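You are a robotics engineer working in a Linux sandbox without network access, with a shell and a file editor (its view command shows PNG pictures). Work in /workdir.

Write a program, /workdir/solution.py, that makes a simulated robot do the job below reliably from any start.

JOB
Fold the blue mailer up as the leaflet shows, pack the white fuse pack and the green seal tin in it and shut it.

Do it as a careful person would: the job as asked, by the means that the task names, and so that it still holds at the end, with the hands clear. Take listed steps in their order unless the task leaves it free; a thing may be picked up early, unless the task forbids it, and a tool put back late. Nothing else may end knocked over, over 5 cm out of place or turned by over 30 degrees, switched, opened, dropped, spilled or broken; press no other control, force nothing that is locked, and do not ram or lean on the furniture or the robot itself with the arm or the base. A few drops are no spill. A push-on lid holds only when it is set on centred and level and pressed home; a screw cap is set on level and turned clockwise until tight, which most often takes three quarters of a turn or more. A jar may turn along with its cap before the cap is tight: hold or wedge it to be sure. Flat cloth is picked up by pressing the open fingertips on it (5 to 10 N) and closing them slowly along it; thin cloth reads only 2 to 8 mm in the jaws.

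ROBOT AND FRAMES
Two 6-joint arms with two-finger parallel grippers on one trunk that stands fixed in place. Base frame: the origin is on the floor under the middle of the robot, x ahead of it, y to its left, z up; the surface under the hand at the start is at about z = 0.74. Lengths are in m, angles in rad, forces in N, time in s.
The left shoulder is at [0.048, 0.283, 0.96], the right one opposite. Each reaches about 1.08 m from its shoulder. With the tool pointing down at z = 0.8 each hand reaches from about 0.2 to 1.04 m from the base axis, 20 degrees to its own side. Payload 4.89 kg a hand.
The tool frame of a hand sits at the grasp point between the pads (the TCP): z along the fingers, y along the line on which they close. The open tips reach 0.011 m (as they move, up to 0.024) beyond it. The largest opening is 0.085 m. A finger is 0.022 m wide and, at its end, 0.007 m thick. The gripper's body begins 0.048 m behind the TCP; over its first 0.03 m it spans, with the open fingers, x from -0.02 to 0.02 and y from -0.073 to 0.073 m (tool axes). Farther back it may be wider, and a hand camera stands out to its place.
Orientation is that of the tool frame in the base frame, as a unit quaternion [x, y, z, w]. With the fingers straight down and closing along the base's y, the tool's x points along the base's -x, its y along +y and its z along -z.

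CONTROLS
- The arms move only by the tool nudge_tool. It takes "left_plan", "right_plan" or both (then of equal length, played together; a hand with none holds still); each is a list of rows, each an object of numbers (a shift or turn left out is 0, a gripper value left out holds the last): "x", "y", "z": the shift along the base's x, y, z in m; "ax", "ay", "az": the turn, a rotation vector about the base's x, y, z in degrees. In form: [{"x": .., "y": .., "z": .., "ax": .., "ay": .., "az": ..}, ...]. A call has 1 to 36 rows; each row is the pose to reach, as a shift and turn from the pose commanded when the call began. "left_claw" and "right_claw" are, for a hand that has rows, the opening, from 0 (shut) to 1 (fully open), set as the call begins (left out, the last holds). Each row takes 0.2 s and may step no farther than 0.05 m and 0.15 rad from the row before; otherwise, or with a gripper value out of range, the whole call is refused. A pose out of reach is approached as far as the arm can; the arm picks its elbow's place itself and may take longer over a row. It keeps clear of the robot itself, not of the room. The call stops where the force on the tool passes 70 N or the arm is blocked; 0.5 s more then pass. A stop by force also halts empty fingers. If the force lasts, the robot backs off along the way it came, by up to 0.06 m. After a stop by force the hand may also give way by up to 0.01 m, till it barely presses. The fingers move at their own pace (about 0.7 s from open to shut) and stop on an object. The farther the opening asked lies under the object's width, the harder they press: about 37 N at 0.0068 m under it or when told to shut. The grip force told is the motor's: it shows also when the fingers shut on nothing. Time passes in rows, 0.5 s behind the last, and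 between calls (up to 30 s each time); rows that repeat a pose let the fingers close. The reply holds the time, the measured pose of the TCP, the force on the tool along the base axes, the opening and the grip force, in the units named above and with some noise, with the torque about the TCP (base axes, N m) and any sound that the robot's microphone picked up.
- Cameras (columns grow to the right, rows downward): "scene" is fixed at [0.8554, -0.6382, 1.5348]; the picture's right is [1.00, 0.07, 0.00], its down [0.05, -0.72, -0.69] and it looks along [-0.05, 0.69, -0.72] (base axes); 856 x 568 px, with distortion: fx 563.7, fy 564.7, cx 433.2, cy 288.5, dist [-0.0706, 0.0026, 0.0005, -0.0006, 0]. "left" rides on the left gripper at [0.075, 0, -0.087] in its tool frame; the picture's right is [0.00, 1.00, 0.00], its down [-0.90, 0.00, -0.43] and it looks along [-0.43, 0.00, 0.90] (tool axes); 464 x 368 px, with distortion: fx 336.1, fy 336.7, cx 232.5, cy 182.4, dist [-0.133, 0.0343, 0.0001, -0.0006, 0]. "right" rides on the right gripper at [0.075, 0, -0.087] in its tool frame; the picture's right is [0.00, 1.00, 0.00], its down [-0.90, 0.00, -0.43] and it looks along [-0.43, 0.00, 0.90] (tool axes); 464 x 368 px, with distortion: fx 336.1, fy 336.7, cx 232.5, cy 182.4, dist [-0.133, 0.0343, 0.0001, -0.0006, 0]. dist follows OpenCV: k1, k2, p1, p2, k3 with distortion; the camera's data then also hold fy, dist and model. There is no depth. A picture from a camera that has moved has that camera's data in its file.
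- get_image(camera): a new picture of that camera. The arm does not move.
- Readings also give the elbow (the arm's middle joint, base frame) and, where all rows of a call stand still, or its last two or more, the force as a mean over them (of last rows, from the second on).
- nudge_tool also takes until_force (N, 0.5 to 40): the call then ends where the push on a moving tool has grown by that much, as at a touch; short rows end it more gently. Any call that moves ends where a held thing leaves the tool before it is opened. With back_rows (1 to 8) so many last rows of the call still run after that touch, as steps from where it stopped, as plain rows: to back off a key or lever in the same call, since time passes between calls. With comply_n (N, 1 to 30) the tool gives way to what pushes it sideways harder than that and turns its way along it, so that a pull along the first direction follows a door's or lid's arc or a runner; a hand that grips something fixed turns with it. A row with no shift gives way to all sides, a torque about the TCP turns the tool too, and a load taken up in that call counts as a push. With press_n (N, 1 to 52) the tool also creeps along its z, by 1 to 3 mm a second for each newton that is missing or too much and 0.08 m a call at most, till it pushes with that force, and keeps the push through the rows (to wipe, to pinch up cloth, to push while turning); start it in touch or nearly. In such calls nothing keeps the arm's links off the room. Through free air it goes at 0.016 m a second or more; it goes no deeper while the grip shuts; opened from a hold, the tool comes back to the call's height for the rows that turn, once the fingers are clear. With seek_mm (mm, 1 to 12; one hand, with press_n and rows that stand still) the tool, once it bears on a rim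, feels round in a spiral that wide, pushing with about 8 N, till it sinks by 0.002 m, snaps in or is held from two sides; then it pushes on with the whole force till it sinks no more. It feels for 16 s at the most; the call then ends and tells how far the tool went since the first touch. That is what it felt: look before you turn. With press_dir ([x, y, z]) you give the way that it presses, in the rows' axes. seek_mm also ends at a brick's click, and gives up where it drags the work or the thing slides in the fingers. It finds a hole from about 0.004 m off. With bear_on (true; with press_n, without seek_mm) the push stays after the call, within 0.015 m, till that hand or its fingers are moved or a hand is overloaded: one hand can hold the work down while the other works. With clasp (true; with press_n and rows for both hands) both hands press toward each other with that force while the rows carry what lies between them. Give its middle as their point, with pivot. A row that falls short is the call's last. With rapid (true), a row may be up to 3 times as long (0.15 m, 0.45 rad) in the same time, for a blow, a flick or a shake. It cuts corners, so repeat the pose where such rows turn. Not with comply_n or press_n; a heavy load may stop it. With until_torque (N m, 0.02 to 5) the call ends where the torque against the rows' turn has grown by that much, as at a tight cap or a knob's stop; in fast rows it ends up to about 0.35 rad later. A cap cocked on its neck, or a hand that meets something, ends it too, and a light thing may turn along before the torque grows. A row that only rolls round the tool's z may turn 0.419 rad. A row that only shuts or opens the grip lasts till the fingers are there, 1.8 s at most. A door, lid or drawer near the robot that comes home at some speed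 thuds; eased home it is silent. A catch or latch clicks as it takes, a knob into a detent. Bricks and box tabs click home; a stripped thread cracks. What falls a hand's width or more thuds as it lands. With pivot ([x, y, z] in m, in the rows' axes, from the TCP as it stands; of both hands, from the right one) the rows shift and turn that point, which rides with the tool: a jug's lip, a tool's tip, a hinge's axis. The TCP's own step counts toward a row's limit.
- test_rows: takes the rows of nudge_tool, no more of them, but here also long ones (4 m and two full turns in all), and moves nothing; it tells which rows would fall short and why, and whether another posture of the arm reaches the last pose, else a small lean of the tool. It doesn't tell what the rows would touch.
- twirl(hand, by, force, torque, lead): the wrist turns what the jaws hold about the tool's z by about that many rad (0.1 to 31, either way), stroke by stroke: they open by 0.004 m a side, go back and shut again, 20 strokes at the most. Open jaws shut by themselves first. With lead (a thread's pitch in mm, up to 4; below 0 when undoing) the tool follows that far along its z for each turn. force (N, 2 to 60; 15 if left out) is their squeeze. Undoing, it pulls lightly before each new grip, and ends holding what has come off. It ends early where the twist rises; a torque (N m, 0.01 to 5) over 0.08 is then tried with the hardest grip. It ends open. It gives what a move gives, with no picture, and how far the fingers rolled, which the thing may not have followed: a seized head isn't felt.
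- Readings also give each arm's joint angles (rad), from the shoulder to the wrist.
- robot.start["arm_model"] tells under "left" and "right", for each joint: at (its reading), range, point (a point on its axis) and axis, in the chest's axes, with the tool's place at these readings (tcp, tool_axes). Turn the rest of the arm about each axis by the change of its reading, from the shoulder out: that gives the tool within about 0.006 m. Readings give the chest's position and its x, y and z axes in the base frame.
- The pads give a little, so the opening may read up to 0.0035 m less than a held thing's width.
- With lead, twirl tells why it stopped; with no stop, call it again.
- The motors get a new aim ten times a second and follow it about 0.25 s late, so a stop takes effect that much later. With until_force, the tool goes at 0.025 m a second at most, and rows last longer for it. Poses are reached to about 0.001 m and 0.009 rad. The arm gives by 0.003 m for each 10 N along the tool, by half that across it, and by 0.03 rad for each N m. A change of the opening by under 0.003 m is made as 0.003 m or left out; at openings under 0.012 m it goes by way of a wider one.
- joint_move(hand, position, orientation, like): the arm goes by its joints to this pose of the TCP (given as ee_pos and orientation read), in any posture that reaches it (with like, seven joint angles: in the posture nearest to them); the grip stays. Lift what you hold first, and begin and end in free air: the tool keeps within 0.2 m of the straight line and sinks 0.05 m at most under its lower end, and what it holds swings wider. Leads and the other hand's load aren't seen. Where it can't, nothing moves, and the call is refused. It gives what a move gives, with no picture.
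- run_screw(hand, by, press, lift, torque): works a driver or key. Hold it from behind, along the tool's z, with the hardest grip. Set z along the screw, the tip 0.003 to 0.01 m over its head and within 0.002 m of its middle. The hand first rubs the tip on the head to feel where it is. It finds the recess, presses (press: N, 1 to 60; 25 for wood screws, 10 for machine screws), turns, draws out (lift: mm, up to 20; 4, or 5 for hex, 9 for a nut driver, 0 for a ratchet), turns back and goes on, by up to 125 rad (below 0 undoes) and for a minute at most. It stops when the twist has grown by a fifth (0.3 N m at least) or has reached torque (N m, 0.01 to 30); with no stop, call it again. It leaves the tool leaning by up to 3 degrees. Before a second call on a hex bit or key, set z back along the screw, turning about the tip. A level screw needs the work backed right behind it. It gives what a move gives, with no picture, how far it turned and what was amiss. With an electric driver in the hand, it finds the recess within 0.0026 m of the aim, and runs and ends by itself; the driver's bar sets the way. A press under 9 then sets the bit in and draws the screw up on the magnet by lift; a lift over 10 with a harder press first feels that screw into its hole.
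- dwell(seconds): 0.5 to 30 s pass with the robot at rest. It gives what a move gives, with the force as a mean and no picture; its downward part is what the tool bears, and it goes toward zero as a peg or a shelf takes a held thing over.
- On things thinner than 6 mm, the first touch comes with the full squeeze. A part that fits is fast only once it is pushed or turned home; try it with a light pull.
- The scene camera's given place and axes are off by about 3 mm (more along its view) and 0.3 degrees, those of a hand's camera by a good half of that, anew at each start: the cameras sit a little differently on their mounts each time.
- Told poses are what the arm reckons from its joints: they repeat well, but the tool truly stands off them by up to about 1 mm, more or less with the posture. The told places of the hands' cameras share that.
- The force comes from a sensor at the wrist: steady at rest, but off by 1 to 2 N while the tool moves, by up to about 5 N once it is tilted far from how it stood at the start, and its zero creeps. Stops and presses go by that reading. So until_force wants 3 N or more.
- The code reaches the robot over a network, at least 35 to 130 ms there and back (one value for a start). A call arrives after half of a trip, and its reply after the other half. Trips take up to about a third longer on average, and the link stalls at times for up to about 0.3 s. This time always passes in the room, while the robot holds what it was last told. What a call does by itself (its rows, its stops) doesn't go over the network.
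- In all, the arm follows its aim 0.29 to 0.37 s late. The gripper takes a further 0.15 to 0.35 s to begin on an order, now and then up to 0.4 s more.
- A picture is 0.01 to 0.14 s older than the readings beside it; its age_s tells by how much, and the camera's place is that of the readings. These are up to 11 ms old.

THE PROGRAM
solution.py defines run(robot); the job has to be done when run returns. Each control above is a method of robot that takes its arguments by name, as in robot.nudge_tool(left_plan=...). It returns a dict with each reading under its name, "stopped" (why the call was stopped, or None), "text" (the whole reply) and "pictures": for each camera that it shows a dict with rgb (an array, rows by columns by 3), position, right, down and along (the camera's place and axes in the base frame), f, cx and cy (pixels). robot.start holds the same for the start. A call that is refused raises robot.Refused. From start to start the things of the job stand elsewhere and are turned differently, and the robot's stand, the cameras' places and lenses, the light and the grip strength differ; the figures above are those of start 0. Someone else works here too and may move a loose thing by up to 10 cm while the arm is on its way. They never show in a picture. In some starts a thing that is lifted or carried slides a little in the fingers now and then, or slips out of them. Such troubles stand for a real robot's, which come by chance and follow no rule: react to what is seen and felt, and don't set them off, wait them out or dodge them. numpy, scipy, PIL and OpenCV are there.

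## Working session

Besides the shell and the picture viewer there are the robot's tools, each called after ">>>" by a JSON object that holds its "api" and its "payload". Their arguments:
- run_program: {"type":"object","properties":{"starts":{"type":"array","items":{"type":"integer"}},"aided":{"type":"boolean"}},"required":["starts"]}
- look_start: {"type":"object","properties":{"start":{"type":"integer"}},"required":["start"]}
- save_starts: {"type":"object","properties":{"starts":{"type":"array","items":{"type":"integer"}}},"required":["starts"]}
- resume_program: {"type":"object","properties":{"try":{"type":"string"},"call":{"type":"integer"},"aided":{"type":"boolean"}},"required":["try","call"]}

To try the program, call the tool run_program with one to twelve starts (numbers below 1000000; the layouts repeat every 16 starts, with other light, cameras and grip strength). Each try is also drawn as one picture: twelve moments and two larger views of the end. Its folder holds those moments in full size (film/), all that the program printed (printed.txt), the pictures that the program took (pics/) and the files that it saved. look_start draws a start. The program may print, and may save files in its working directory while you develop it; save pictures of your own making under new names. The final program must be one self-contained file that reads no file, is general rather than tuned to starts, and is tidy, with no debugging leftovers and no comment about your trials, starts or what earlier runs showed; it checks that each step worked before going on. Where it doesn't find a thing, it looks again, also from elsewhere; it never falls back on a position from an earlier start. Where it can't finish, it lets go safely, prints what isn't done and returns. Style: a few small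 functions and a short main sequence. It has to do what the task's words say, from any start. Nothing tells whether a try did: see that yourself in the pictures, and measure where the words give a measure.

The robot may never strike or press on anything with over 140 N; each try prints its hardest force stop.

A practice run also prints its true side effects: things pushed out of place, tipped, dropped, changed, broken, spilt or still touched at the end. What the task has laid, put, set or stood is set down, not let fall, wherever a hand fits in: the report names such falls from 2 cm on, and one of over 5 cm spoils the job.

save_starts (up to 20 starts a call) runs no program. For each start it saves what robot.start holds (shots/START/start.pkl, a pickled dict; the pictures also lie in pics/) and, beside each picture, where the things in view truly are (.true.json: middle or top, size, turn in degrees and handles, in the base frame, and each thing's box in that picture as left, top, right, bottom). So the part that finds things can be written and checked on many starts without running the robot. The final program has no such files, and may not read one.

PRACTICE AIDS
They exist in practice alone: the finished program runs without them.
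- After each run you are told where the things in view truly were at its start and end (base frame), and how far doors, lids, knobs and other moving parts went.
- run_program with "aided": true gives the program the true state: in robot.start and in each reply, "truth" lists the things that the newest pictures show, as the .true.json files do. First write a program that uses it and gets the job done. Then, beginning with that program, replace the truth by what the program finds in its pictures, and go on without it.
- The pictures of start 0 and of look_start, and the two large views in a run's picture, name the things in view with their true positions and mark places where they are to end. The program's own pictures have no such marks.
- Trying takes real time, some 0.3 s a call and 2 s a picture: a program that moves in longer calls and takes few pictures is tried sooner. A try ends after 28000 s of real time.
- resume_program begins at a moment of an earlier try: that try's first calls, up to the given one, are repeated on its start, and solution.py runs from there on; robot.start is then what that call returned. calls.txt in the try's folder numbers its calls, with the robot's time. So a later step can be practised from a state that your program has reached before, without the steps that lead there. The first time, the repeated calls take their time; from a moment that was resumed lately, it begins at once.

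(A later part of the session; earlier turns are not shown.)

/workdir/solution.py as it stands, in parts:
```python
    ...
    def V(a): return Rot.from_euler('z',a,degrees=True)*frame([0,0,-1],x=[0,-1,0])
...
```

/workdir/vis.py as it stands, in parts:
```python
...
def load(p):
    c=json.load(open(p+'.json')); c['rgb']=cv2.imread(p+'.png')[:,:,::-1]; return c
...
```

```bash
cd /workdir
cat > kin.py <<'E'
import numpy as np, pickle
from scipy.spatial.transform import Rotation as Rot
ST=pickle.load(open('/workdir/shots/0/start.pkl','rb')); AM=ST['arm_model']; J=[0,1,3,4,5,6]
def rod(a,t):
    K=np.array([[0,-a[2],a[1]],[a[2],0,-a[0]],[-a[1],a[0],0]]); return np.eye(3)+np.sin(t)*K+(1-np.cos(t))*K@K
class Arm:
    def __init__(s,h):
        m=AM[h]; s.at=np.array(m['at'])[J]; s.rng=np.array(m['range'])[J]
        s.P=np.array(m['point'])[J]+[0,0,.96]; s.A=np.array(m['axis'])[J]; s.A/=np.linalg.norm(s.A,axis=1)[:,None]
        s.tcp=np.array(m['tcp'])+[0,0,.96]; s.R=Rot.from_matrix(np.array(m['tool_axes']).T).as_matrix(); s.q=s.at.copy()
    def fk(s,q):
        R=np.eye(3); t=np.zeros(3); P=[];A=[]
        for i in range(6):
            P.append(R@s.P[i]+t); A.append(R@s.A[i]); r=rod(s.A[i],q[i]-s.at[i])
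            t=t+R@(s.P[i]-r@s.P[i]); R=R@r
        return R@s.tcp+t,R@s.R,np.array(P),np.array(A)
    def ik(s,p,R):
        q=s.q.copy()
        for it in range(30):
            p0,R0,P,A=s.fk(q); e=np.r_[p-p0,0.3*Rot.from_matrix(R@R0.T).as_rotvec()]
            if np.linalg.norm(e)<1e-4: break
            Jm=np.c_[np.cross(A,p0-P),0.3*A].T
            dq=Jm.T@np.linalg.solve(Jm@Jm.T+1e-5*np.eye(6),e); dq*=min(1,.3/np.abs(dq).max())
            q=np.clip(q+dq,s.rng[:,0],s.rng[:,1])
        s.q=q; return np.linalg.norm(e)
    def caps(s):
        p,R,P,A=s.fk(s.q); z=R[:,2]; w=p-.242*z; u=(P[3]-P[4]); u/=np.linalg.norm(u)
        return [(p-.11*z,w-.025*z,.042),(w,P[4]+A[4]*np.sign(A[4]@(P[4]-w))*.02,.045),(P[4],P[3],.045),(P[3],P[2],.042)]
def segd(a,b,c,d):
    t=np.linspace(0,1,12)[:,None]; X=a+(b-a)*t; v=d-c; k=np.clip((X-c)@v/(v@v),0,1)[:,None]
    return np.linalg.norm(X-c-k*v,axis=1).min()
E
cat > sim.py <<'E'
"""My own rough model of the cell, for designing motions."""
import numpy as np, mujoco as mj, cv2
from scipy.spatial.transform import Rotation as Rot
from kin import Arm, segd
def rect(x0,x1,y0,y1): return [(x0,y0),(x1,y0),(x1,y1),(x0,y1)]
PAN=[('base',None,None,None,0,rect(-96.8,96.8,-57.5,57.5)),
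 ('F','base',(0,-59),(-1,0),190,rect(-93.5,93.5,-121.5,-60.5)),('B','base',(0,59),(1,0),190,rect(-93.5,93.5,60.5,120.5)),
 ('lid','B',(0,122),(1,0),174,rect(-85.5,85.5,123.5,235.2)),
 ('tuck','lid',(0,236.7),(1,0),164,[(-82,238.2),(82,238.2),(82,274),(76,286),(64,292),(-64,292),(-76,286),(-82,274)])]
for S,g in (('R',1),('L',-1)):
    m=lambda P,k=1:[(g*x,k*y) for x,y in P]
    ear=[(96.5,63.5),(146,63.5),(149,67),(149,103),(124,117),(96.5,119)]
    PAN+=[(S+'fe','F',(95*g,0),(0,-g),55,m(ear,-1)),(S+'be','B',(95*g,0),(0,-g),55,m(ear)),
      (S+'o','base',(98.3*g,0),(0,-g),118,m(rect(99.8,160,-59.5,59.5))),(S+'t',S+'o',(161.3*g,0),(0,-g),111,m(rect(162,167.5,-55.5,55.5))),
      (S+'i',S+'t',(168.2*g,0),(0,-g),111,m([(169.5,-55.5),(228.5,-52.5),(228.5,52.5),(169.5,55.5)])),
      (S+'w','lid',(87*g,0),(0,-g),104,m([(88.5,125),(100,128),(110,135),(128,155),(140.5,173),(140.5,210),(88.5,229)]))]
def tipz(w): return (24.3-57+np.sqrt(57**2-(w*500-6.3)**2))/1000
def xml(c,yaw,edge,mu):
    A='';ex=''
    def body(n):
        nonlocal A,ex
        _,par,piv,ax,L,P=[p for p in PAN if p[0]==n][0]; P=np.array(P)/1000
        area=cv2.contourArea(P.astype(np.float32))
        j='<freejoint/>' if par is None else f'<joint name="{n}" pos="{piv[0]/1000} {piv[1]/1000} 0" axis="{ax[0]} {ax[1]} 0" range="-60 {100 if n[1:]=="t" else 172}" damping="{L*4e-5}" armature="{L*1e-6}" solreflimit="0.004 1"/>'
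        if len(P)==4 and P[0,1]==P[1,1]:
            ce=P.mean(0); sz=np.abs(P[2]-P[0])/2; g=f'type="box" pos="{ce[0]} {ce[1]} 0" size="{sz[0]} {sz[1]} .0015"'
        else:
            A+=f'<mesh name="{n}" vertex="'+' '.join(f'{x} {y} {z}' for x,y in P for z in (-.0015,.0015))+'"/>'; g=f'type="mesh" mesh="{n}"'
        pos=f'pos="{c[0]} {c[1]} .7415" euler="0 0 {yaw}"' if par is None else ''
        return f'<body name="{n}" {pos}>{j}<geom name="{n}" {g} mass="{area*.5}" rgba=".25 .5 .8 1"/>'+''.join(body(p[0]) for p in PAN if p[1]==n)+'</body>'
    B=body('base'); H='';eq=''
    for h in 'lr':
        G=f'contype="{2 if h=="l" else 4}" conaffinity="{5 if h=="l" else 3}" friction="{mu}" rgba=".35 .35 .35 1" mass="0.001"'
        H+=f'<body name="{h}" gravcomp="1"><freejoint/><inertial pos="0 0 0" mass="1" diaginertia=".01 .01 .01"/>'
        for n,g in (('palm','type="box" pos="0 0 -.078" size=".018 .04 .025"'),('palm2','type="box" pos="0 0 -.053" size=".014 .02 .005"'),('body','type="cylinder" pos="0 0 -.2" size=".039 .097"'),
                    ('bbox','type="box" pos="-.044 0 -.1015" size=".011 .018 .0185"'),('cam','type="box" pos=".083 0 -.099" size=".012 .013 .012" euler="0 -25 0"'),('rod','type="capsule" fromto=".038 0 -.12 .075 0 -.102" size=".005"')):
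            H+=f'<geom name="{h}.{n}" {g} {G}/>'
        for k,g in (('+',1),('-',-1)):
            H+=f'<geom name="{h}.link{k}" type="box" size=".008 .005 .029" {G}/><geom name="{h}.ilink{k}" type="box" size=".019 .005 .024" {G}/>'
            H+=f'<body name="{h}{k}" gravcomp="1"><joint name="{h}{k}" type="slide" axis="0 {g} 0" damping="150" armature=".3"/>'
            H+=f'<geom name="{h}.pad{k}" type="box" pos="0 {g*.00325} -.01875" size=".011 .00325 .01875" {G.replace(".35 .35 .35",".7 .7 .7")}/><geom name="{h}.fing{k}" type="box" pos="0 {g*.009} -.024" size=".0105 .003 .018" {G}/>'
            H+=f'<geom name="{h}.knu{k}" type="box" pos="0 {g*.018} -.047" size=".013 .012 .006" {G}/></body>'
        H+='</body>'; eq+=f'<joint joint1="{h}+" joint2="{h}-" solref="0.004 1"/>'
    return f'''<mujoco><option timestep="0.002" integrator="implicitfast" cone="elliptic" impratio="5"><flag multiccd="enable"/></option>
<default><geom friction="0.35" solref="0.004 1" solimp="0.95 0.99 0.0005"/></default><asset>{A}</asset>
<worldbody><geom name="table" type="box" pos="{edge+.375} 0 .725" size=".375 .65 .015" rgba=".9 .9 .85 1"/>{B}{H}</worldbody><equality>{eq}</equality></mujoco>'''
class Sim:
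    class Refused(Exception): pass
    def __init__(s,c=(.625,0),yaw=-90,edge=.575,mu=.45):
        s.m=m=mj.MjModel.from_xml_string(xml(c,yaw,edge,mu)); s.d=d=mj.MjData(m)
        s.N=[p[0] for p in PAN[1:]]; s.qa=np.array([m.joint(n).qposadr[0] for n in s.N]); s.Ty=np.array([p[4] for p in PAN[1:]])*.24/190
        s.mx=np.full(len(s.N),11.); s.rest=np.zeros(len(s.N)); s.sets=np.zeros(len(s.N))
        s.cmd={'l':(np.array([.568,.2415,1.037]),Rot.from_quat([0,1,0,0])),'r':(np.array([.66,-.274,.988]),Rot.from_quat([0,1,0,0]))}
        s.claw={'l':.085,'r':.085}; s.aim=dict(s.claw); s.arm={'l':Arm('left'),'r':Arm('right')}; s.F={}; s.latched=set(); s.hits={}; s.frames=[]; s.warn={}
        for h in 'lr':
            a=m.body(h).jntadr[0]; a=m.jnt_qposadr[a]; d.qpos[a:a+3]=s.cmd[h][0]; d.qpos[a+3:a+7]=np.roll(s.cmd[h][1].as_quat(),1)
            va=m.body(h).dofadr[0]; m.dof_damping[va:va+3]=150; m.dof_damping[va+3:va+6]=3
            for k in '+-': d.qpos[m.joint(h+k).qposadr[0]]=.0425
        mj.mj_forward(m,d); s.tick(s.cmd); s.start=s.reply(None)
    def angles(s): return dict(zip(s.N,np.degrees(s.d.qpos[s.qa])))
    def tick(s,tg):
        m,d=s.m,s.d; th=np.degrees(d.qpos[s.qa])
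        s.mx=np.maximum(s.mx,th); el=(th-s.rest)/np.maximum(s.mx-s.rest,1)
        s.sets+=np.where(el>.6,(np.maximum(.085*th,s.sets)-s.sets)*.01/8,0)
        s.rest=np.maximum(0,.55*s.mx-6)+s.sets; k=s.Ty/np.radians(s.mx-np.maximum(0,.55*s.mx-6))
        for i,n in enumerate(s.N):
            j=m.joint(n).id; m.jnt_stiffness[j]=k[i]; m.qpos_spring[s.qa[i]]=np.radians(s.rest[i])
        Rb=d.body('base').xmat.reshape(3,3); pb=d.body('base').xpos
        for S,g in (('R',1),('L',-1)):
            b=d.body(S+'i'); tp=b.xpos+b.xmat.reshape(3,3)@[g*.2285,0,0]; l=Rb.T@(tp-pb)
            if abs(l[0]*g-.0913)<.002 and l[2]<.006: s.latched.add(S)
            if S in s.latched:
                for n in 'oti': j=m.joint(S+n).id; m.jnt_stiffness[j]=5; m.qpos_spring[m.jnt_qposadr[j]]=np.pi/2
        for h in 'lr':
            b=d.body(h); p,R=tg[h]; F=3000*(p-b.xpos); s.F[h]=-F
            d.xfrc_applied[b.id]=np.r_[F,60*Rot.from_matrix(R.as_matrix()@b.xmat.reshape(3,3).T).as_rotvec()]
            s.aim[h]+=np.clip(s.claw[h]-s.aim[h],-.0012,.0012); w=s.width(h); tz=tipz(max(w,0))
            for k,g in (('+',1),('-',-1)):
                j=m.joint(h+k); q=d.qpos[j.qposadr[0]]; m.jnt_stiffness[j.id]=12000
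                m.qpos_spring[j.qposadr[0]]=q+np.clip(s.aim[h]/2-q-(.0016 if s.aim[h]<1e-4 and q>.0005 else 0),-.003,.003); m.body(h+k).pos[2]=tz
                for n,a,b2 in (('link',(w/2+.025,tz-.047),(.057+w*.095,-.063-w*.28)),('ilink',(w/2+.009,tz-.052),(.0127,-.082))):
                    G=m.geom(f'{h}.{n}{k}'); G.pos[:]=[0,g*(a[0]+b2[0])/2,(a[1]+b2[1])/2]; t=np.arctan2(-g*(a[0]-b2[0]),a[1]-b2[1]); G.quat[:]=[np.cos(t/2),np.sin(t/2),0,0]
        mj.mj_step(m,d,5)
    def width(s,h): return sum(s.d.qpos[s.m.joint(h+k).qposadr[0]] for k in '+-')
    def note(s):
        f=np.zeros(6); tot={}
        for i in range(s.d.ncon):
            c=s.d.contact[i]; a,b=sorted([s.m.geom(c.geom1).name,s.m.geom(c.geom2).name],key=lambda n:'.' not in n)
            if '.' not in a and 'table' in (a,b): continue
            mj.mj_contactForce(s.m,s.d,i,f); tot[a+'|'+b]=tot.get(a+'|'+b,0)+f[0]
        for k,v in tot.items():
            if v>.15: s.hits[k]=max(s.hits.get(k,0),v)
    def run(s,T,new):
        n=int(round(T/.01)); old=dict(s.cmd); rv={h:(new[h][1]*old[h][1].inv()).as_rotvec() for h in new}
        for i in range(1,n+1):
            tg=dict(old)
            for h in new: tg[h]=(old[h][0]+(new[h][0]-old[h][0])*i/n,Rot.from_rotvec(rv[h]*i/n)*old[h][1])
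            s.tick(tg)
            if i%10==0: s.note()
        s.cmd.update(new)
        for h in new:
            e=s.arm[h].ik(new[h][0],new[h][1].as_matrix())
            if e>.001: s.warn['reach '+h]=(round(e*1000),np.round(s.arm[h].q,2).tolist())
            if abs(np.sin(s.arm[h].q[4]))<.25: s.warn['wrist '+h]=np.round(s.arm[h].q,2).tolist()
        if new:
            C={h:s.arm[h].caps() for h in 'lr'}
            g=min(segd(a,b,c,e)-r-q for a,b,r in C['l'] for c,e,q in C['r'])
            if g<.015: s.warn['arms']=min(s.warn.get('arms',99),round(g*1000))
            for h in 'lr':
                z=min(p[2]-r-.74 for a,b,r in C[h][1:] for p in (a,b) if p[0]>.52) if any(p[0]>.52 for a,b,r in C[h][1:] for p in (a,b)) else 1
                if z<.03: s.warn['low '+h]=min(s.warn.get('low '+h,99),round(z*1000))
    def reply(s,stop):
        o={'stopped':stop,'text':'','clock':s.d.time,'pictures':{}}
        for h,n in (('l','left'),('r','right')):
            b=s.d.body(h); o[n+'_ee_pos']=b.xpos.copy(); o[n+'_orientation']=np.roll(b.xquat,-1); o[n+'_contact_force']=s.F[h]; o[n+'_grip_width']=s.width(h)
            o[n+'_joint angles']=np.insert(s.arm[h].q,2,0)
        return o
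    def nudge_tool(s,until_force=None,**kw):
        P={n[0]:kw[n+'_plan'] for n in ('left','right') if n+'_plan' in kw}; base=dict(s.cmd); F0=dict(s.F); stop=None
        for n in ('left','right'):
            if n+'_claw' in kw: s.claw[n[0]]=kw[n+'_claw']*.085
        for i in range(len(list(P.values())[0])):
            new={h:(base[h][0]+[P[h][i].get(k,0) for k in 'xyz'],Rot.from_rotvec([P[h][i].get(k,0) for k in ('ax','ay','az')],degrees=True)*base[h][1]) for h in P}
            for h in P: assert np.linalg.norm(new[h][0]-s.cmd[h][0])<.0501 and (new[h][1]*s.cmd[h][1].inv()).magnitude()<.42
            s.run(.2,new)
            if until_force and any(np.linalg.norm(s.F[h]-F0[h])>until_force for h in P): stop='the force on the tool changed by as much as was asked'
            if any(np.linalg.norm(s.F[h])>70 for h in 'lr'): stop='the force on the tool passed its limit'
            if stop:
                for h in P: b=s.d.body(h); s.cmd[h]=(b.xpos.copy(),Rot.from_quat(np.roll(b.xquat,-1)))
                break
        s.run(.5,{}); return s.reply(stop)
    def dwell(s,seconds): s.run(seconds,{}); return s.reply(None)
    def box(s):
        b=s.d.body('base'); R=b.xmat.reshape(3,3); return b.xpos.copy(),np.degrees(np.arctan2(R[1,0],R[0,0])),np.degrees(np.arccos(min(1,R[2,2])))
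    def render(s,az,el,half=.2,n=300,cen=None):
        cen=s.box()[0]+[0,0,.07] if cen is None else cen; a,e=np.radians([az,el]); v=np.array([np.cos(a)*np.cos(e),np.sin(a)*np.cos(e),-np.sin(e)])
        r=np.array([np.sin(a),-np.cos(a),0]); dn=np.cross(v,r); U,V=np.meshgrid(*[np.linspace(-half,half,n)]*2)
        D=(v*1.5+U[...,None]*r+V[...,None]*dn).reshape(-1,3); D/=np.linalg.norm(D,axis=1)[:,None]
        g=np.zeros(n*n,np.int32); dist=np.zeros(n*n); nr=np.zeros(n*n*3)
        mj.mj_multiRay(s.m,s.d,cen-1.5*v,D.ravel(),None,1,-1,g,dist,nr,n*n,10)
        col=s.m.geom_rgba[g,:3]*(.55+.45*np.abs(nr.reshape(-1,3)@[-.35,.45,.82]))[:,None]; col[g<0]=1; G=g.reshape(n,n); im=col.reshape(n,n,3)
        im[(G!=np.roll(G,1,0))|(G!=np.roll(G,1,1))]*=.5
        return (im[:,:,::-1]*255).astype(np.uint8).copy()
    def save(s,path):
        import pickle; pickle.dump(s,open(path,'wb'))
E
python3 -c "
from sim import *; import time
s=Sim(); t=time.time(); s.dwell(3); print(time.time()-t, s.box(), s.angles()); t=time.time(); cv2.imwrite('view/a.png',s.render(20,30,.4)); print(time.time()-t)"
```

```text
0.22009849548339844 (array([ 6.24999991e-01, -2.39802112e-09,  7.41499375e-01]), np.float64(-89.9999996767973), np.float64(0.00022661861066062115)) {'F': np.float64(-0.06750597054868872), 'B': np.float64(-0.00031746938816097793), 'lid': np.float64(-9.565428308700138e-05), 'tuck': np.float64(0.022482895018738267), 'Rfe': np.float64(-0.004090499878144434), 'Rbe': np.float64(0.0172052697184375), 'Ro': np.float64(0.00034234591291920006), 'Rt': np.float64(0.0005878213541586705), 'Ri': np.float64(0.006286564606936515), 'Rw': np.float64(0.02979776048667435), 'Lfe': np.float64(-0.004090499878308508), 'Lbe': np.float64(0.016962690453432145), 'Lo': np.float64(0.000333545634576999), 'Lt': np.float64(0.0005932098792888626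), 'Li': np.float64(0.006289811636399617), 'Lw': np.float64(0.029121657849124193)}
0.03451108932495117
```

```bash
cd /workdir; ls; echo ------; cat dev.py
```

```text
__pycache__
dev.py
geo.py
grip_view.py
kin.py
pics
runs
shots
sim.py
solution.py
start0
view
vis.py
------
import numpy as np, cv2
from scipy.spatial.transform import Rotation as Rot
np.set_printoptions(precision=1,suppress=True,linewidth=200)
TIP=0.024
def unit(v): v=np.array(v,float); return v/np.linalg.norm(v)
def frame(z,y=None,x=None):
    z=unit(z)
    if y is None: y=np.cross(z,x)
    y=np.array(y,float); y=unit(y-z*(y@z))
    return Rot.from_matrix(np.c_[np.cross(y,z),y,z])
SH={'front wall':'F','back wall':'B','lid':'lid','tuck flap':'tuck'}
for s in ('left','right'):
    for a,b in (('front ear','fe'),('back ear','be'),('outer wall','o'),('wall top','t'),('inner wall','i'),('lid wing','w')): SH[s+' '+a]=s[0].upper()+b
class Dev:
    def __init__(s,robot):
        s.r=robot; s.st=robot.start; s.cmd={}; s.T={}
        for h in ('left','right'): s.sync(h)
        s.take(s.st)
    def take(s,st):
        for t in st.get('truth',[]) if isinstance(st.get('truth',[]),list) else st['truth']['things']: s.T[t['name']]=t
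    def sync(s,h): s.cmd[h]=(np.array(s.st[h+'_ee_pos']),Rot.from_quat(s.st[h+'_orientation']))
    def setbox(s,c=None,yaw=None):
        m=s.T.get('blue mailer')
        if c is None: c,yaw=m['centre'],m['yaw']
        s.c=np.array([c[0],c[1],0.74]); s.B=Rot.from_euler('z',yaw,degrees=True); s.yaw=yaw
    def pose(s,p,R,tip=TIP):
        Rw=s.B*R
        return s.c+s.B.apply(np.array(p,float)/1000)-Rw.apply([0,0,tip]),Rw
    def tip(s,h,tip=TIP):
        R=Rot.from_quat(s.st[h+'_orientation'])
        return s.B.inv().apply(np.array(s.st[h+'_ee_pos'])+R.apply([0,0,tip])-s.c)*1000
    def force(s,h): return s.B.inv().apply(s.st[h+'_contact_force'])
    def rep(s,tag,hs=('left','right')):
        print(tag,' '.join(f"{h[0]} {s.tip(h)} F{s.force(h)} w{s.st[h+'_grip_width']*1000:.1f}" for h in hs))
    def look(s,tag='',cams=('scene',),only=None):
        seen={}
        for c in cams:
            st=s.r.get_image(camera=c); s.take(st)
            tr=st.get('truth',[]); tr=tr if isinstance(tr,list) else tr['things']
            for t in tr: seen[t['name']]=t
        m=seen.get('blue mailer')
        out=' '.join(f"{SH[n[12:]]}={t['now']:.0f}" for n,t in sorted(seen.items()) if 'now' in t and n[12:] in SH and abs(t['now'])>0.6)
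        print('#',tag,out,'| box',(s.B.inv().apply(np.array(m['centre'])-s.c)*1000,round(m['yaw']-s.yaw),m['tilt']) if m else None)
    def dense(s,h,poses,v,w):
        out=[]; p0,R0=s.cmd[h]
        for p,R in poses:
            rv=(R*R0.inv()).as_rotvec(); n=max(1,int(np.ceil(max(np.linalg.norm(p-p0)/v,np.linalg.norm(rv)/w))))
            out+=[(p0+(p-p0)*k/n,Rot.from_rotvec(rv*k/n)*R0) for k in range(1,n+1)]
            p0,R0=p,R
        return out
    def move(s,left=None,right=None,v=0.04,w=0.13,lc=None,rc=None,**kw):
        P={h:s.dense(h,x if isinstance(x,list) else [x],v,w) for h,x in (('left',left),('right',right)) if x is not None}
        n=max(map(len,P.values()))
        for h in P: P[h]+=[P[h][-1]]*(n-len(P[h]))
        for i in range(0,n,36):
            a=dict(kw)
            for h in P:
                p0,R0=s.cmd[h]
                a[h+'_plan']=[dict(zip(['x','y','z','ax','ay','az'],map(float,np.r_[p-p0,np.degrees((R*R0.inv()).as_rotvec())]))) for p,R in P[h][i:i+36]]
                c=lc if h=='left' else rc
                if c is not None: a[h+'_claw']=c
            s.st=s.r.nudge_tool(**a)
            odd={k:v for k,v in s.st.items() if 'reach' in k or 'sound' in k or 'heard' in k}
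            if odd: print('!!',odd)
            for h in P: s.cmd[h]=P[h][min(i+35,n-1)]
            if s.st['stopped'] or 'press_n' in kw or any('reach' in k for k in odd):
                for h in P: s.sync(h)
            if s.st['stopped']:
                if 'until_force' not in kw: print('STOP',s.st['stopped'])
                return s.st['stopped']
    def go(s,h,poses,claw=None,**kw):
        return s.move(**{h:poses,h[0]+'c':claw},**kw)
    def rel(s,h,d,**kw):
        p,R=s.cmd[h]; return s.go(h,(p+s.B.apply(np.array(d,float)/1000),R),**kw)
```

```bash
cd /workdir; cat sim.py; echo ------; cat kin.py; echo -----; cat vis.py
```

```text
"""My own rough model of the cell, for designing motions."""
import numpy as np, mujoco as mj, cv2
from scipy.spatial.transform import Rotation as Rot
from kin import Arm, segd
def rect(x0,x1,y0,y1): return [(x0,y0),(x1,y0),(x1,y1),(x0,y1)]
PAN=[('base',None,None,None,0,rect(-96.8,96.8,-57.5,57.5)),
 ('F','base',(0,-59),(-1,0),190,rect(-93.5,93.5,-121.5,-60.5)),('B','base',(0,59),(1,0),190,rect(-93.5,93.5,60.5,120.5)),
 ('lid','B',(0,122),(1,0),174,rect(-85.5,85.5,123.5,235.2)),
 ('tuck','lid',(0,236.7),(1,0),164,[(-82,238.2),(82,238.2),(82,274),(76,286),(64,292),(-64,292),(-76,286),(-82,274)])]
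for S,g in (('R',1),('L',-1)):
    m=lambda P,k=1:[(g*x,k*y) for x,y in P]
    ear=[(96.5,63.5),(146,63.5),(149,67),(149,103),(124,117),(96.5,119)]
    PAN+=[(S+'fe','F',(95*g,0),(0,-g),55,m(ear,-1)),(S+'be','B',(95*g,0),(0,-g),55,m(ear)),
      (S+'o','base',(98.3*g,0),(0,-g),118,m(rect(99.8,160,-59.5,59.5))),(S+'t',S+'o',(161.3*g,0),(0,-g),111,m(rect(162,167.5,-55.5,55.5))),
      (S+'i',S+'t',(168.2*g,0),(0,-g),111,m([(169.5,-55.5),(228.5,-52.5),(228.5,52.5),(169.5,55.5)])),
      (S+'w','lid',(87*g,0),(0,-g),104,m([(88.5,125),(100,128),(110,135),(128,155),(140.5,173),(140.5,210),(88.5,229)]))]
def tipz(w): return (24.3-57+np.sqrt(57**2-(w*500-6.3)**2))/1000
def xml(c,yaw,edge,mu):
    A='';ex=''
    def body(n):
        nonlocal A,ex
        _,par,piv,ax,L,P=[p for p in PAN if p[0]==n][0]; P=np.array(P)/1000
        area=cv2.contourArea(P.astype(np.float32))
        j='<freejoint/>' if par is None else f'<joint name="{n}" pos="{piv[0]/1000} {piv[1]/1000} 0" axis="{ax[0]} {ax[1]} 0" range="-60 {100 if n[1:]=="t" else 172}" damping="{L*4e-5}" armature="{L*1e-6}" solreflimit="0.004 1"/>'
        if len(P)==4 and P[0,1]==P[1,1]:
            ce=P.mean(0); sz=np.abs(P[2]-P[0])/2; g=f'type="box" pos="{ce[0]} {ce[1]} 0" size="{sz[0]} {sz[1]} .0015"'
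        else:
            A+=f'<mesh name="{n}" vertex="'+' '.join(f'{x} {y} {z}' for x,y in P for z in (-.0015,.0015))+'"/>'; g=f'type="mesh" mesh="{n}"'
        pos=f'pos="{c[0]} {c[1]} .7415" euler="0 0 {yaw}"' if par is None else ''
        return f'<body name="{n}" {pos}>{j}<geom name="{n}" {g} mass="{area*.5}" rgba=".25 .5 .8 1"/>'+''.join(body(p[0]) for p in PAN if p[1]==n)+'</body>'
    B=body('base'); H='';eq=''
    for h in 'lr':
        G=f'contype="{2 if h=="l" else 4}" conaffinity="{5 if h=="l" else 3}" friction="{mu}" rgba=".35 .35 .35 1" mass="0.001"'
        H+=f'<body name="{h}" gravcomp="1"><freejoint/><inertial pos="0 0 0" mass="1" diaginertia=".01 .01 .01"/>'
        for n,g in (('palm','type="box" pos="0 0 -.078" size=".018 .04 .025"'),('palm2','type="box" pos="0 0 -.053" size=".014 .02 .005"'),('body','type="cylinder" pos="0 0 -.2" size=".039 .097"'),
                    ('bbox','type="box" pos="-.044 0 -.1015" size=".011 .018 .0185"'),('cam','type="box" pos=".083 0 -.099" size=".012 .013 .012" euler="0 -25 0"'),('rod','type="capsule" fromto=".038 0 -.12 .075 0 -.102" size=".005"')):
            H+=f'<geom name="{h}.{n}" {g} {G}/>'
        for k,g in (('+',1),('-',-1)):
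            H+=f'<geom name="{h}.link{k}" type="box" size=".008 .005 .029" {G}/><geom name="{h}.ilink{k}" type="box" size=".019 .005 .024" {G}/>'
            H+=f'<body name="{h}{k}" gravcomp="1"><joint name="{h}{k}" type="slide" axis="0 {g} 0" damping="150" armature=".3"/>'
            H+=f'<geom name="{h}.pad{k}" type="box" pos="0 {g*.00325} -.01875" size=".011 .00325 .01875" {G.replace(".35 .35 .35",".7 .7 .7")}/><geom name="{h}.fing{k}" type="box" pos="0 {g*.009} -.024" size=".0105 .003 .018" {G}/>'
            H+=f'<geom name="{h}.knu{k}" type="box" pos="0 {g*.018} -.047" size=".013 .012 .006" {G}/></body>'
        H+='</body>'; eq+=f'<joint joint1="{h}+" joint2="{h}-" solref="0.004 1"/>'
    return f'''<mujoco><option timestep="0.002" integrator="implicitfast" cone="elliptic" impratio="5"><flag multiccd="enable"/></option>
<default><geom friction="0.35" solref="0.004 1" solimp="0.95 0.99 0.0005"/></default><asset>{A}</asset>
<worldbody><geom name="table" type="box" pos="{edge+.375} 0 .725" size=".375 .65 .015" rgba=".9 .9 .85 1"/>{B}{H}</worldbody><equality>{eq}</equality></mujoco>'''
class Sim:
    class Refused(Exception): pass
    def __init__(s,c=(.625,0),yaw=-90,edge=.575,mu=.45):
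        s.m=m=mj.MjModel.from_xml_string(xml(c,yaw,edge,mu)); s.d=d=mj.MjData(m)
        s.N=[p[0] for p in PAN[1:]]; s.qa=np.array([m.joint(n).qposadr[0] for n in s.N]); s.Ty=np.array([p[4] for p in PAN[1:]])*.24/190
        s.mx=np.full(len(s.N),11.); s.rest=np.zeros(len(s.N)); s.sets=np.zeros(len(s.N))
        s.cmd={'l':(np.array([.568,.2415,1.037]),Rot.from_quat([0,1,0,0])),'r':(np.array([.66,-.274,.988]),Rot.from_quat([0,1,0,0]))}
        s.claw={'l':.085,'r':.085}; s.aim=dict(s.claw); s.arm={'l':Arm('left'),'r':Arm('right')}; s.F={}; s.latched=set(); s.hits={}; s.frames=[]; s.warn={}
        for h in 'lr':
            a=m.body(h).jntadr[0]; a=m.jnt_qposadr[a]; d.qpos[a:a+3]=s.cmd[h][0]; d.qpos[a+3:a+7]=np.roll(s.cmd[h][1].as_quat(),1)
            va=m.body(h).dofadr[0]; m.dof_damping[va:va+3]=150; m.dof_damping[va+3:va+6]=3
            for k in '+-': d.qpos[m.joint(h+k).qposadr[0]]=.0425
        mj.mj_forward(m,d); s.tick(s.cmd); s.start=s.reply(None)
    def angles(s): return dict(zip(s.N,np.degrees(s.d.qpos[s.qa])))
    def tick(s,tg):
        m,d=s.m,s.d; th=np.degrees(d.qpos[s.qa])
        s.mx=np.maximum(s.mx,th); el=(th-s.rest)/np.maximum(s.mx-s.rest,1)
        s.sets+=np.where(el>.6,(np.maximum(.085*th,s.sets)-s.sets)*.01/8,0)
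        s.rest=np.maximum(0,.55*s.mx-6)+s.sets; k=s.Ty/np.radians(s.mx-np.maximum(0,.55*s.mx-6))
        for i,n in enumerate(s.N):
            j=m.joint(n).id; m.jnt_stiffness[j]=k[i]; m.qpos_spring[s.qa[i]]=np.radians(s.rest[i])
        Rb=d.body('base').xmat.reshape(3,3); pb=d.body('base').xpos
        for S,g in (('R',1),('L',-1)):
            b=d.body(S+'i'); tp=b.xpos+b.xmat.reshape(3,3)@[g*.2285,0,0]; l=Rb.T@(tp-pb)
            if abs(l[0]*g-.0913)<.002 and l[2]<.006: s.latched.add(S)
            if S in s.latched:
                for n in 'oti': j=m.joint(S+n).id; m.jnt_stiffness[j]=5; m.qpos_spring[m.jnt_qposadr[j]]=np.pi/2
        for h in 'lr':
            b=d.body(h); p,R=tg[h]; F=3000*(p-b.xpos); s.F[h]=-F
            d.xfrc_applied[b.id]=np.r_[F,60*Rot.from_matrix(R.as_matrix()@b.xmat.reshape(3,3).T).as_rotvec()]
            s.aim[h]+=np.clip(s.claw[h]-s.aim[h],-.0012,.0012); w=s.width(h); tz=tipz(max(w,0))
            for k,g in (('+',1),('-',-1)):
                j=m.joint(h+k); q=d.qpos[j.qposadr[0]]; m.jnt_stiffness[j.id]=12000
                m.qpos_spring[j.qposadr[0]]=q+np.clip(s.aim[h]/2-q-(.0016 if s.aim[h]<1e-4 and q>.0005 else 0),-.003,.003); m.body(h+k).pos[2]=tz
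                for n,a,b2 in (('link',(w/2+.025,tz-.047),(.057+w*.095,-.063-w*.28)),('ilink',(w/2+.009,tz-.052),(.0127,-.082))):
                    G=m.geom(f'{h}.{n}{k}'); G.pos[:]=[0,g*(a[0]+b2[0])/2,(a[1]+b2[1])/2]; t=np.arctan2(-g*(a[0]-b2[0]),a[1]-b2[1]); G.quat[:]=[np.cos(t/2),np.sin(t/2),0,0]
        mj.mj_step(m,d,5)
    def width(s,h): return sum(s.d.qpos[s.m.joint(h+k).qposadr[0]] for k in '+-')
    def note(s):
        f=np.zeros(6); tot={}
        for i in range(s.d.ncon):
            c=s.d.contact[i]; a,b=sorted([s.m.geom(c.geom1).name,s.m.geom(c.geom2).name],key=lambda n:'.' not in n)
            if '.' not in a and 'table' in (a,b): continue
            mj.mj_contactForce(s.m,s.d,i,f); tot[a+'|'+b]=tot.get(a+'|'+b,0)+f[0]
        for k,v in tot.items():
            if v>.15: s.hits[k]=max(s.hits.get(k,0),v)
    def run(s,T,new):
        n=int(round(T/.01)); old=dict(s.cmd); rv={h:(new[h][1]*old[h][1].inv()).as_rotvec() for h in new}
        for i in range(1,n+1):
            tg=dict(old)
            for h in new: tg[h]=(old[h][0]+(new[h][0]-old[h][0])*i/n,Rot.from_rotvec(rv[h]*i/n)*old[h][1])
            s.tick(tg)
            if i%10==0: s.note()
        s.cmd.update(new)
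        for h in new:
            e=s.arm[h].ik(new[h][0],new[h][1].as_matrix())
            if e>.001: s.warn['reach '+h]=(round(e*1000),np.round(s.arm[h].q,2).tolist())
            if abs(np.sin(s.arm[h].q[4]))<.25: s.warn['wrist '+h]=np.round(s.arm[h].q,2).tolist()
        if new:
            C={h:s.arm[h].caps() for h in 'lr'}
            g=min(segd(a,b,c,e)-r-q for a,b,r in C['l'] for c,e,q in C['r'])
            if g<.015: s.warn['arms']=min(s.warn.get('arms',99),round(g*1000))
            for h in 'lr':
                z=min(p[2]-r-.74 for a,b,r in C[h][1:] for p in (a,b) if p[0]>.52) if any(p[0]>.52 for a,b,r in C[h][1:] for p in (a,b)) else 1
                if z<.03: s.warn['low '+h]=min(s.warn.get('low '+h,99),round(z*1000))
    def reply(s,stop):
        o={'stopped':stop,'text':'','clock':s.d.time,'pictures':{}}
        for h,n in (('l','left'),('r','right')):
            b=s.d.body(h); o[n+'_ee_pos']=b.xpos.copy(); o[n+'_orientation']=np.roll(b.xquat,-1); o[n+'_contact_force']=s.F[h]; o[n+'_grip_width']=s.width(h)
            o[n+'_joint angles']=np.insert(s.arm[h].q,2,0)
        return o
    def nudge_tool(s,until_force=None,**kw):
        P={n[0]:kw[n+'_plan'] for n in ('left','right') if n+'_plan' in kw}; base=dict(s.cmd); F0=dict(s.F); stop=None
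        for n in ('left','right'):
            if n+'_claw' in kw: s.claw[n[0]]=kw[n+'_claw']*.085
        for i in range(len(list(P.values())[0])):
            new={h:(base[h][0]+[P[h][i].get(k,0) for k in 'xyz'],Rot.from_rotvec([P[h][i].get(k,0) for k in ('ax','ay','az')],degrees=True)*base[h][1]) for h in P}
            for h in P: assert np.linalg.norm(new[h][0]-s.cmd[h][0])<.0501 and (new[h][1]*s.cmd[h][1].inv()).magnitude()<.42
            s.run(.2,new)
            if until_force and any(np.linalg.norm(s.F[h]-F0[h])>until_force for h in P): stop='the force on the tool changed by as much as was asked'
            if any(np.linalg.norm(s.F[h])>70 for h in 'lr'): stop='the force on the tool passed its limit'
            if stop:
                for h in P: b=s.d.body(h); s.cmd[h]=(b.xpos.copy(),Rot.from_quat(np.roll(b.xquat,-1)))
                break
        s.run(.5,{}); return s.reply(stop)
    def dwell(s,seconds): s.run(seconds,{}); return s.reply(None)
    def box(s):
        b=s.d.body('base'); R=b.xmat.reshape(3,3); return b.xpos.copy(),np.degrees(np.arctan2(R[1,0],R[0,0])),np.degrees(np.arccos(min(1,R[2,2])))
    def render(s,az,el,half=.2,n=300,cen=None):
        cen=s.box()[0]+[0,0,.07] if cen is None else cen; a,e=np.radians([az,el]); v=np.array([np.cos(a)*np.cos(e),np.sin(a)*np.cos(e),-np.sin(e)])
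        r=np.array([np.sin(a),-np.cos(a),0]); dn=np.cross(v,r); U,V=np.meshgrid(*[np.linspace(-half,half,n)]*2)
        D=(v*1.5+U[...,None]*r+V[...,None]*dn).reshape(-1,3); D/=np.linalg.norm(D,axis=1)[:,None]
        g=np.zeros(n*n,np.int32); dist=np.zeros(n*n); nr=np.zeros(n*n*3)
        mj.mj_multiRay(s.m,s.d,cen-1.5*v,D.ravel(),None,1,-1,g,dist,nr,n*n,10)
        col=s.m.geom_rgba[g,:3]*(.55+.45*np.abs(nr.reshape(-1,3)@[-.35,.45,.82]))[:,None]; col[g<0]=1; G=g.reshape(n,n); im=col.reshape(n,n,3)
        im[(G!=np.roll(G,1,0))|(G!=np.roll(G,1,1))]*=.5
        return (im[:,:,::-1]*255).astype(np.uint8).copy()
    def save(s,path):
        import pickle; pickle.dump(s,open(path,'wb'))
------
import numpy as np, pickle
from scipy.spatial.transform import Rotation as Rot
ST=pickle.load(open('/workdir/shots/0/start.pkl','rb')); AM=ST['arm_model']; J=[0,1,3,4,5,6]
def rod(a,t):
    K=np.array([[0,-a[2],a[1]],[a[2],0,-a[0]],[-a[1],a[0],0]]); return np.eye(3)+np.sin(t)*K+(1-np.cos(t))*K@K
class Arm:
    def __init__(s,h):
        m=AM[h]; s.at=np.array(m['at'])[J]; s.rng=np.array(m['range'])[J]
        s.P=np.array(m['point'])[J]+[0,0,.96]; s.A=np.array(m['axis'])[J]; s.A/=np.linalg.norm(s.A,axis=1)[:,None]
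        s.tcp=np.array(m['tcp'])+[0,0,.96]; s.R=Rot.from_matrix(np.array(m['tool_axes']).T).as_matrix(); s.q=s.at.copy()
    def fk(s,q):
        R=np.eye(3); t=np.zeros(3); P=[];A=[]
        for i in range(6):
            P.append(R@s.P[i]+t); A.append(R@s.A[i]); r=rod(s.A[i],q[i]-s.at[i])
            t=t+R@(s.P[i]-r@s.P[i]); R=R@r
        return R@s.tcp+t,R@s.R,np.array(P),np.array(A)
    def ik(s,p,R):
        q=s.q.copy()
        for it in range(30):
            p0,R0,P,A=s.fk(q); e=np.r_[p-p0,0.3*Rot.from_matrix(R@R0.T).as_rotvec()]
            if np.linalg.norm(e)<1e-4: break
            Jm=np.c_[np.cross(A,p0-P),0.3*A].T
            dq=Jm.T@np.linalg.solve(Jm@Jm.T+1e-5*np.eye(6),e); dq*=min(1,.3/np.abs(dq).max())
            q=np.clip(q+dq,s.rng[:,0],s.rng[:,1])
        s.q=q; return np.linalg.norm(e)
    def caps(s):
        p,R,P,A=s.fk(s.q); z=R[:,2]; w=p-.242*z; u=(P[3]-P[4]); u/=np.linalg.norm(u)
        return [(p-.11*z,w-.025*z,.042),(w,P[4]+A[4]*np.sign(A[4]@(P[4]-w))*.02,.045),(P[4],P[3],.045),(P[3],P[2],.042)]
def segd(a,b,c,d):
    t=np.linspace(0,1,12)[:,None]; X=a+(b-a)*t; v=d-c; k=np.clip((X-c)@v/(v@v),0,1)[:,None]
    return np.linalg.norm(X-c-k*v,axis=1).min()
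-----
import cv2, json, numpy as np
def load(p):
    c=json.load(open(p+'.json')); c['rgb']=cv2.imread(p+'.png')[:,:,::-1]; return c
def project(c,P):
    d=np.asarray(P,float)-np.array(c['position'])
    z=d@np.array(c['along']); x=d@np.array(c['right'])/z; y=d@np.array(c['down'])/z
    k1,k2,p1,p2,k3=c['dist']; r=x*x+y*y; s=1+k1*r+k2*r*r+k3*r**3
    u=x*s+2*p1*x*y+p2*(r+2*x*x); v=y*s+p1*(r+2*y*y)+2*p2*x*y
    return np.stack([c['f']*u+c['cx'],c['fy']*v+c['cy']],-1)
def rect(c,cen,yaw,xr,yr,res,z):
    xs=np.arange(xr[0],xr[1],res); ys=np.arange(yr[1],yr[0],-res)
    X,Y=np.meshgrid(xs,ys); a=np.radians(yaw)
    P=np.stack([cen[0]+X*np.cos(a)-Y*np.sin(a),cen[1]+X*np.sin(a)+Y*np.cos(a),0*X+z],-1)
    uv=project(c,P).astype(np.float32)
    return cv2.remap(np.ascontiguousarray(c['rgb']),uv[...,0],uv[...,1],cv2.INTER_CUBIC)
def backproject(c,uv,z):
    K=np.array([[c['f'],0,c['cx']],[0,c['fy'],c['cy']],[0,0,1]])
    n=cv2.undistortPoints(np.array(uv,float).reshape(-1,1,2),K,np.array(c['dist'],float)).reshape(-1,2)
    d=n[:,:1]*np.array(c['right'])+n[:,1:]*np.array(c['down'])+np.array(c['along'])
    return np.array(c['position'])+d*((z-c['position'][2])/d[:,2:])
```

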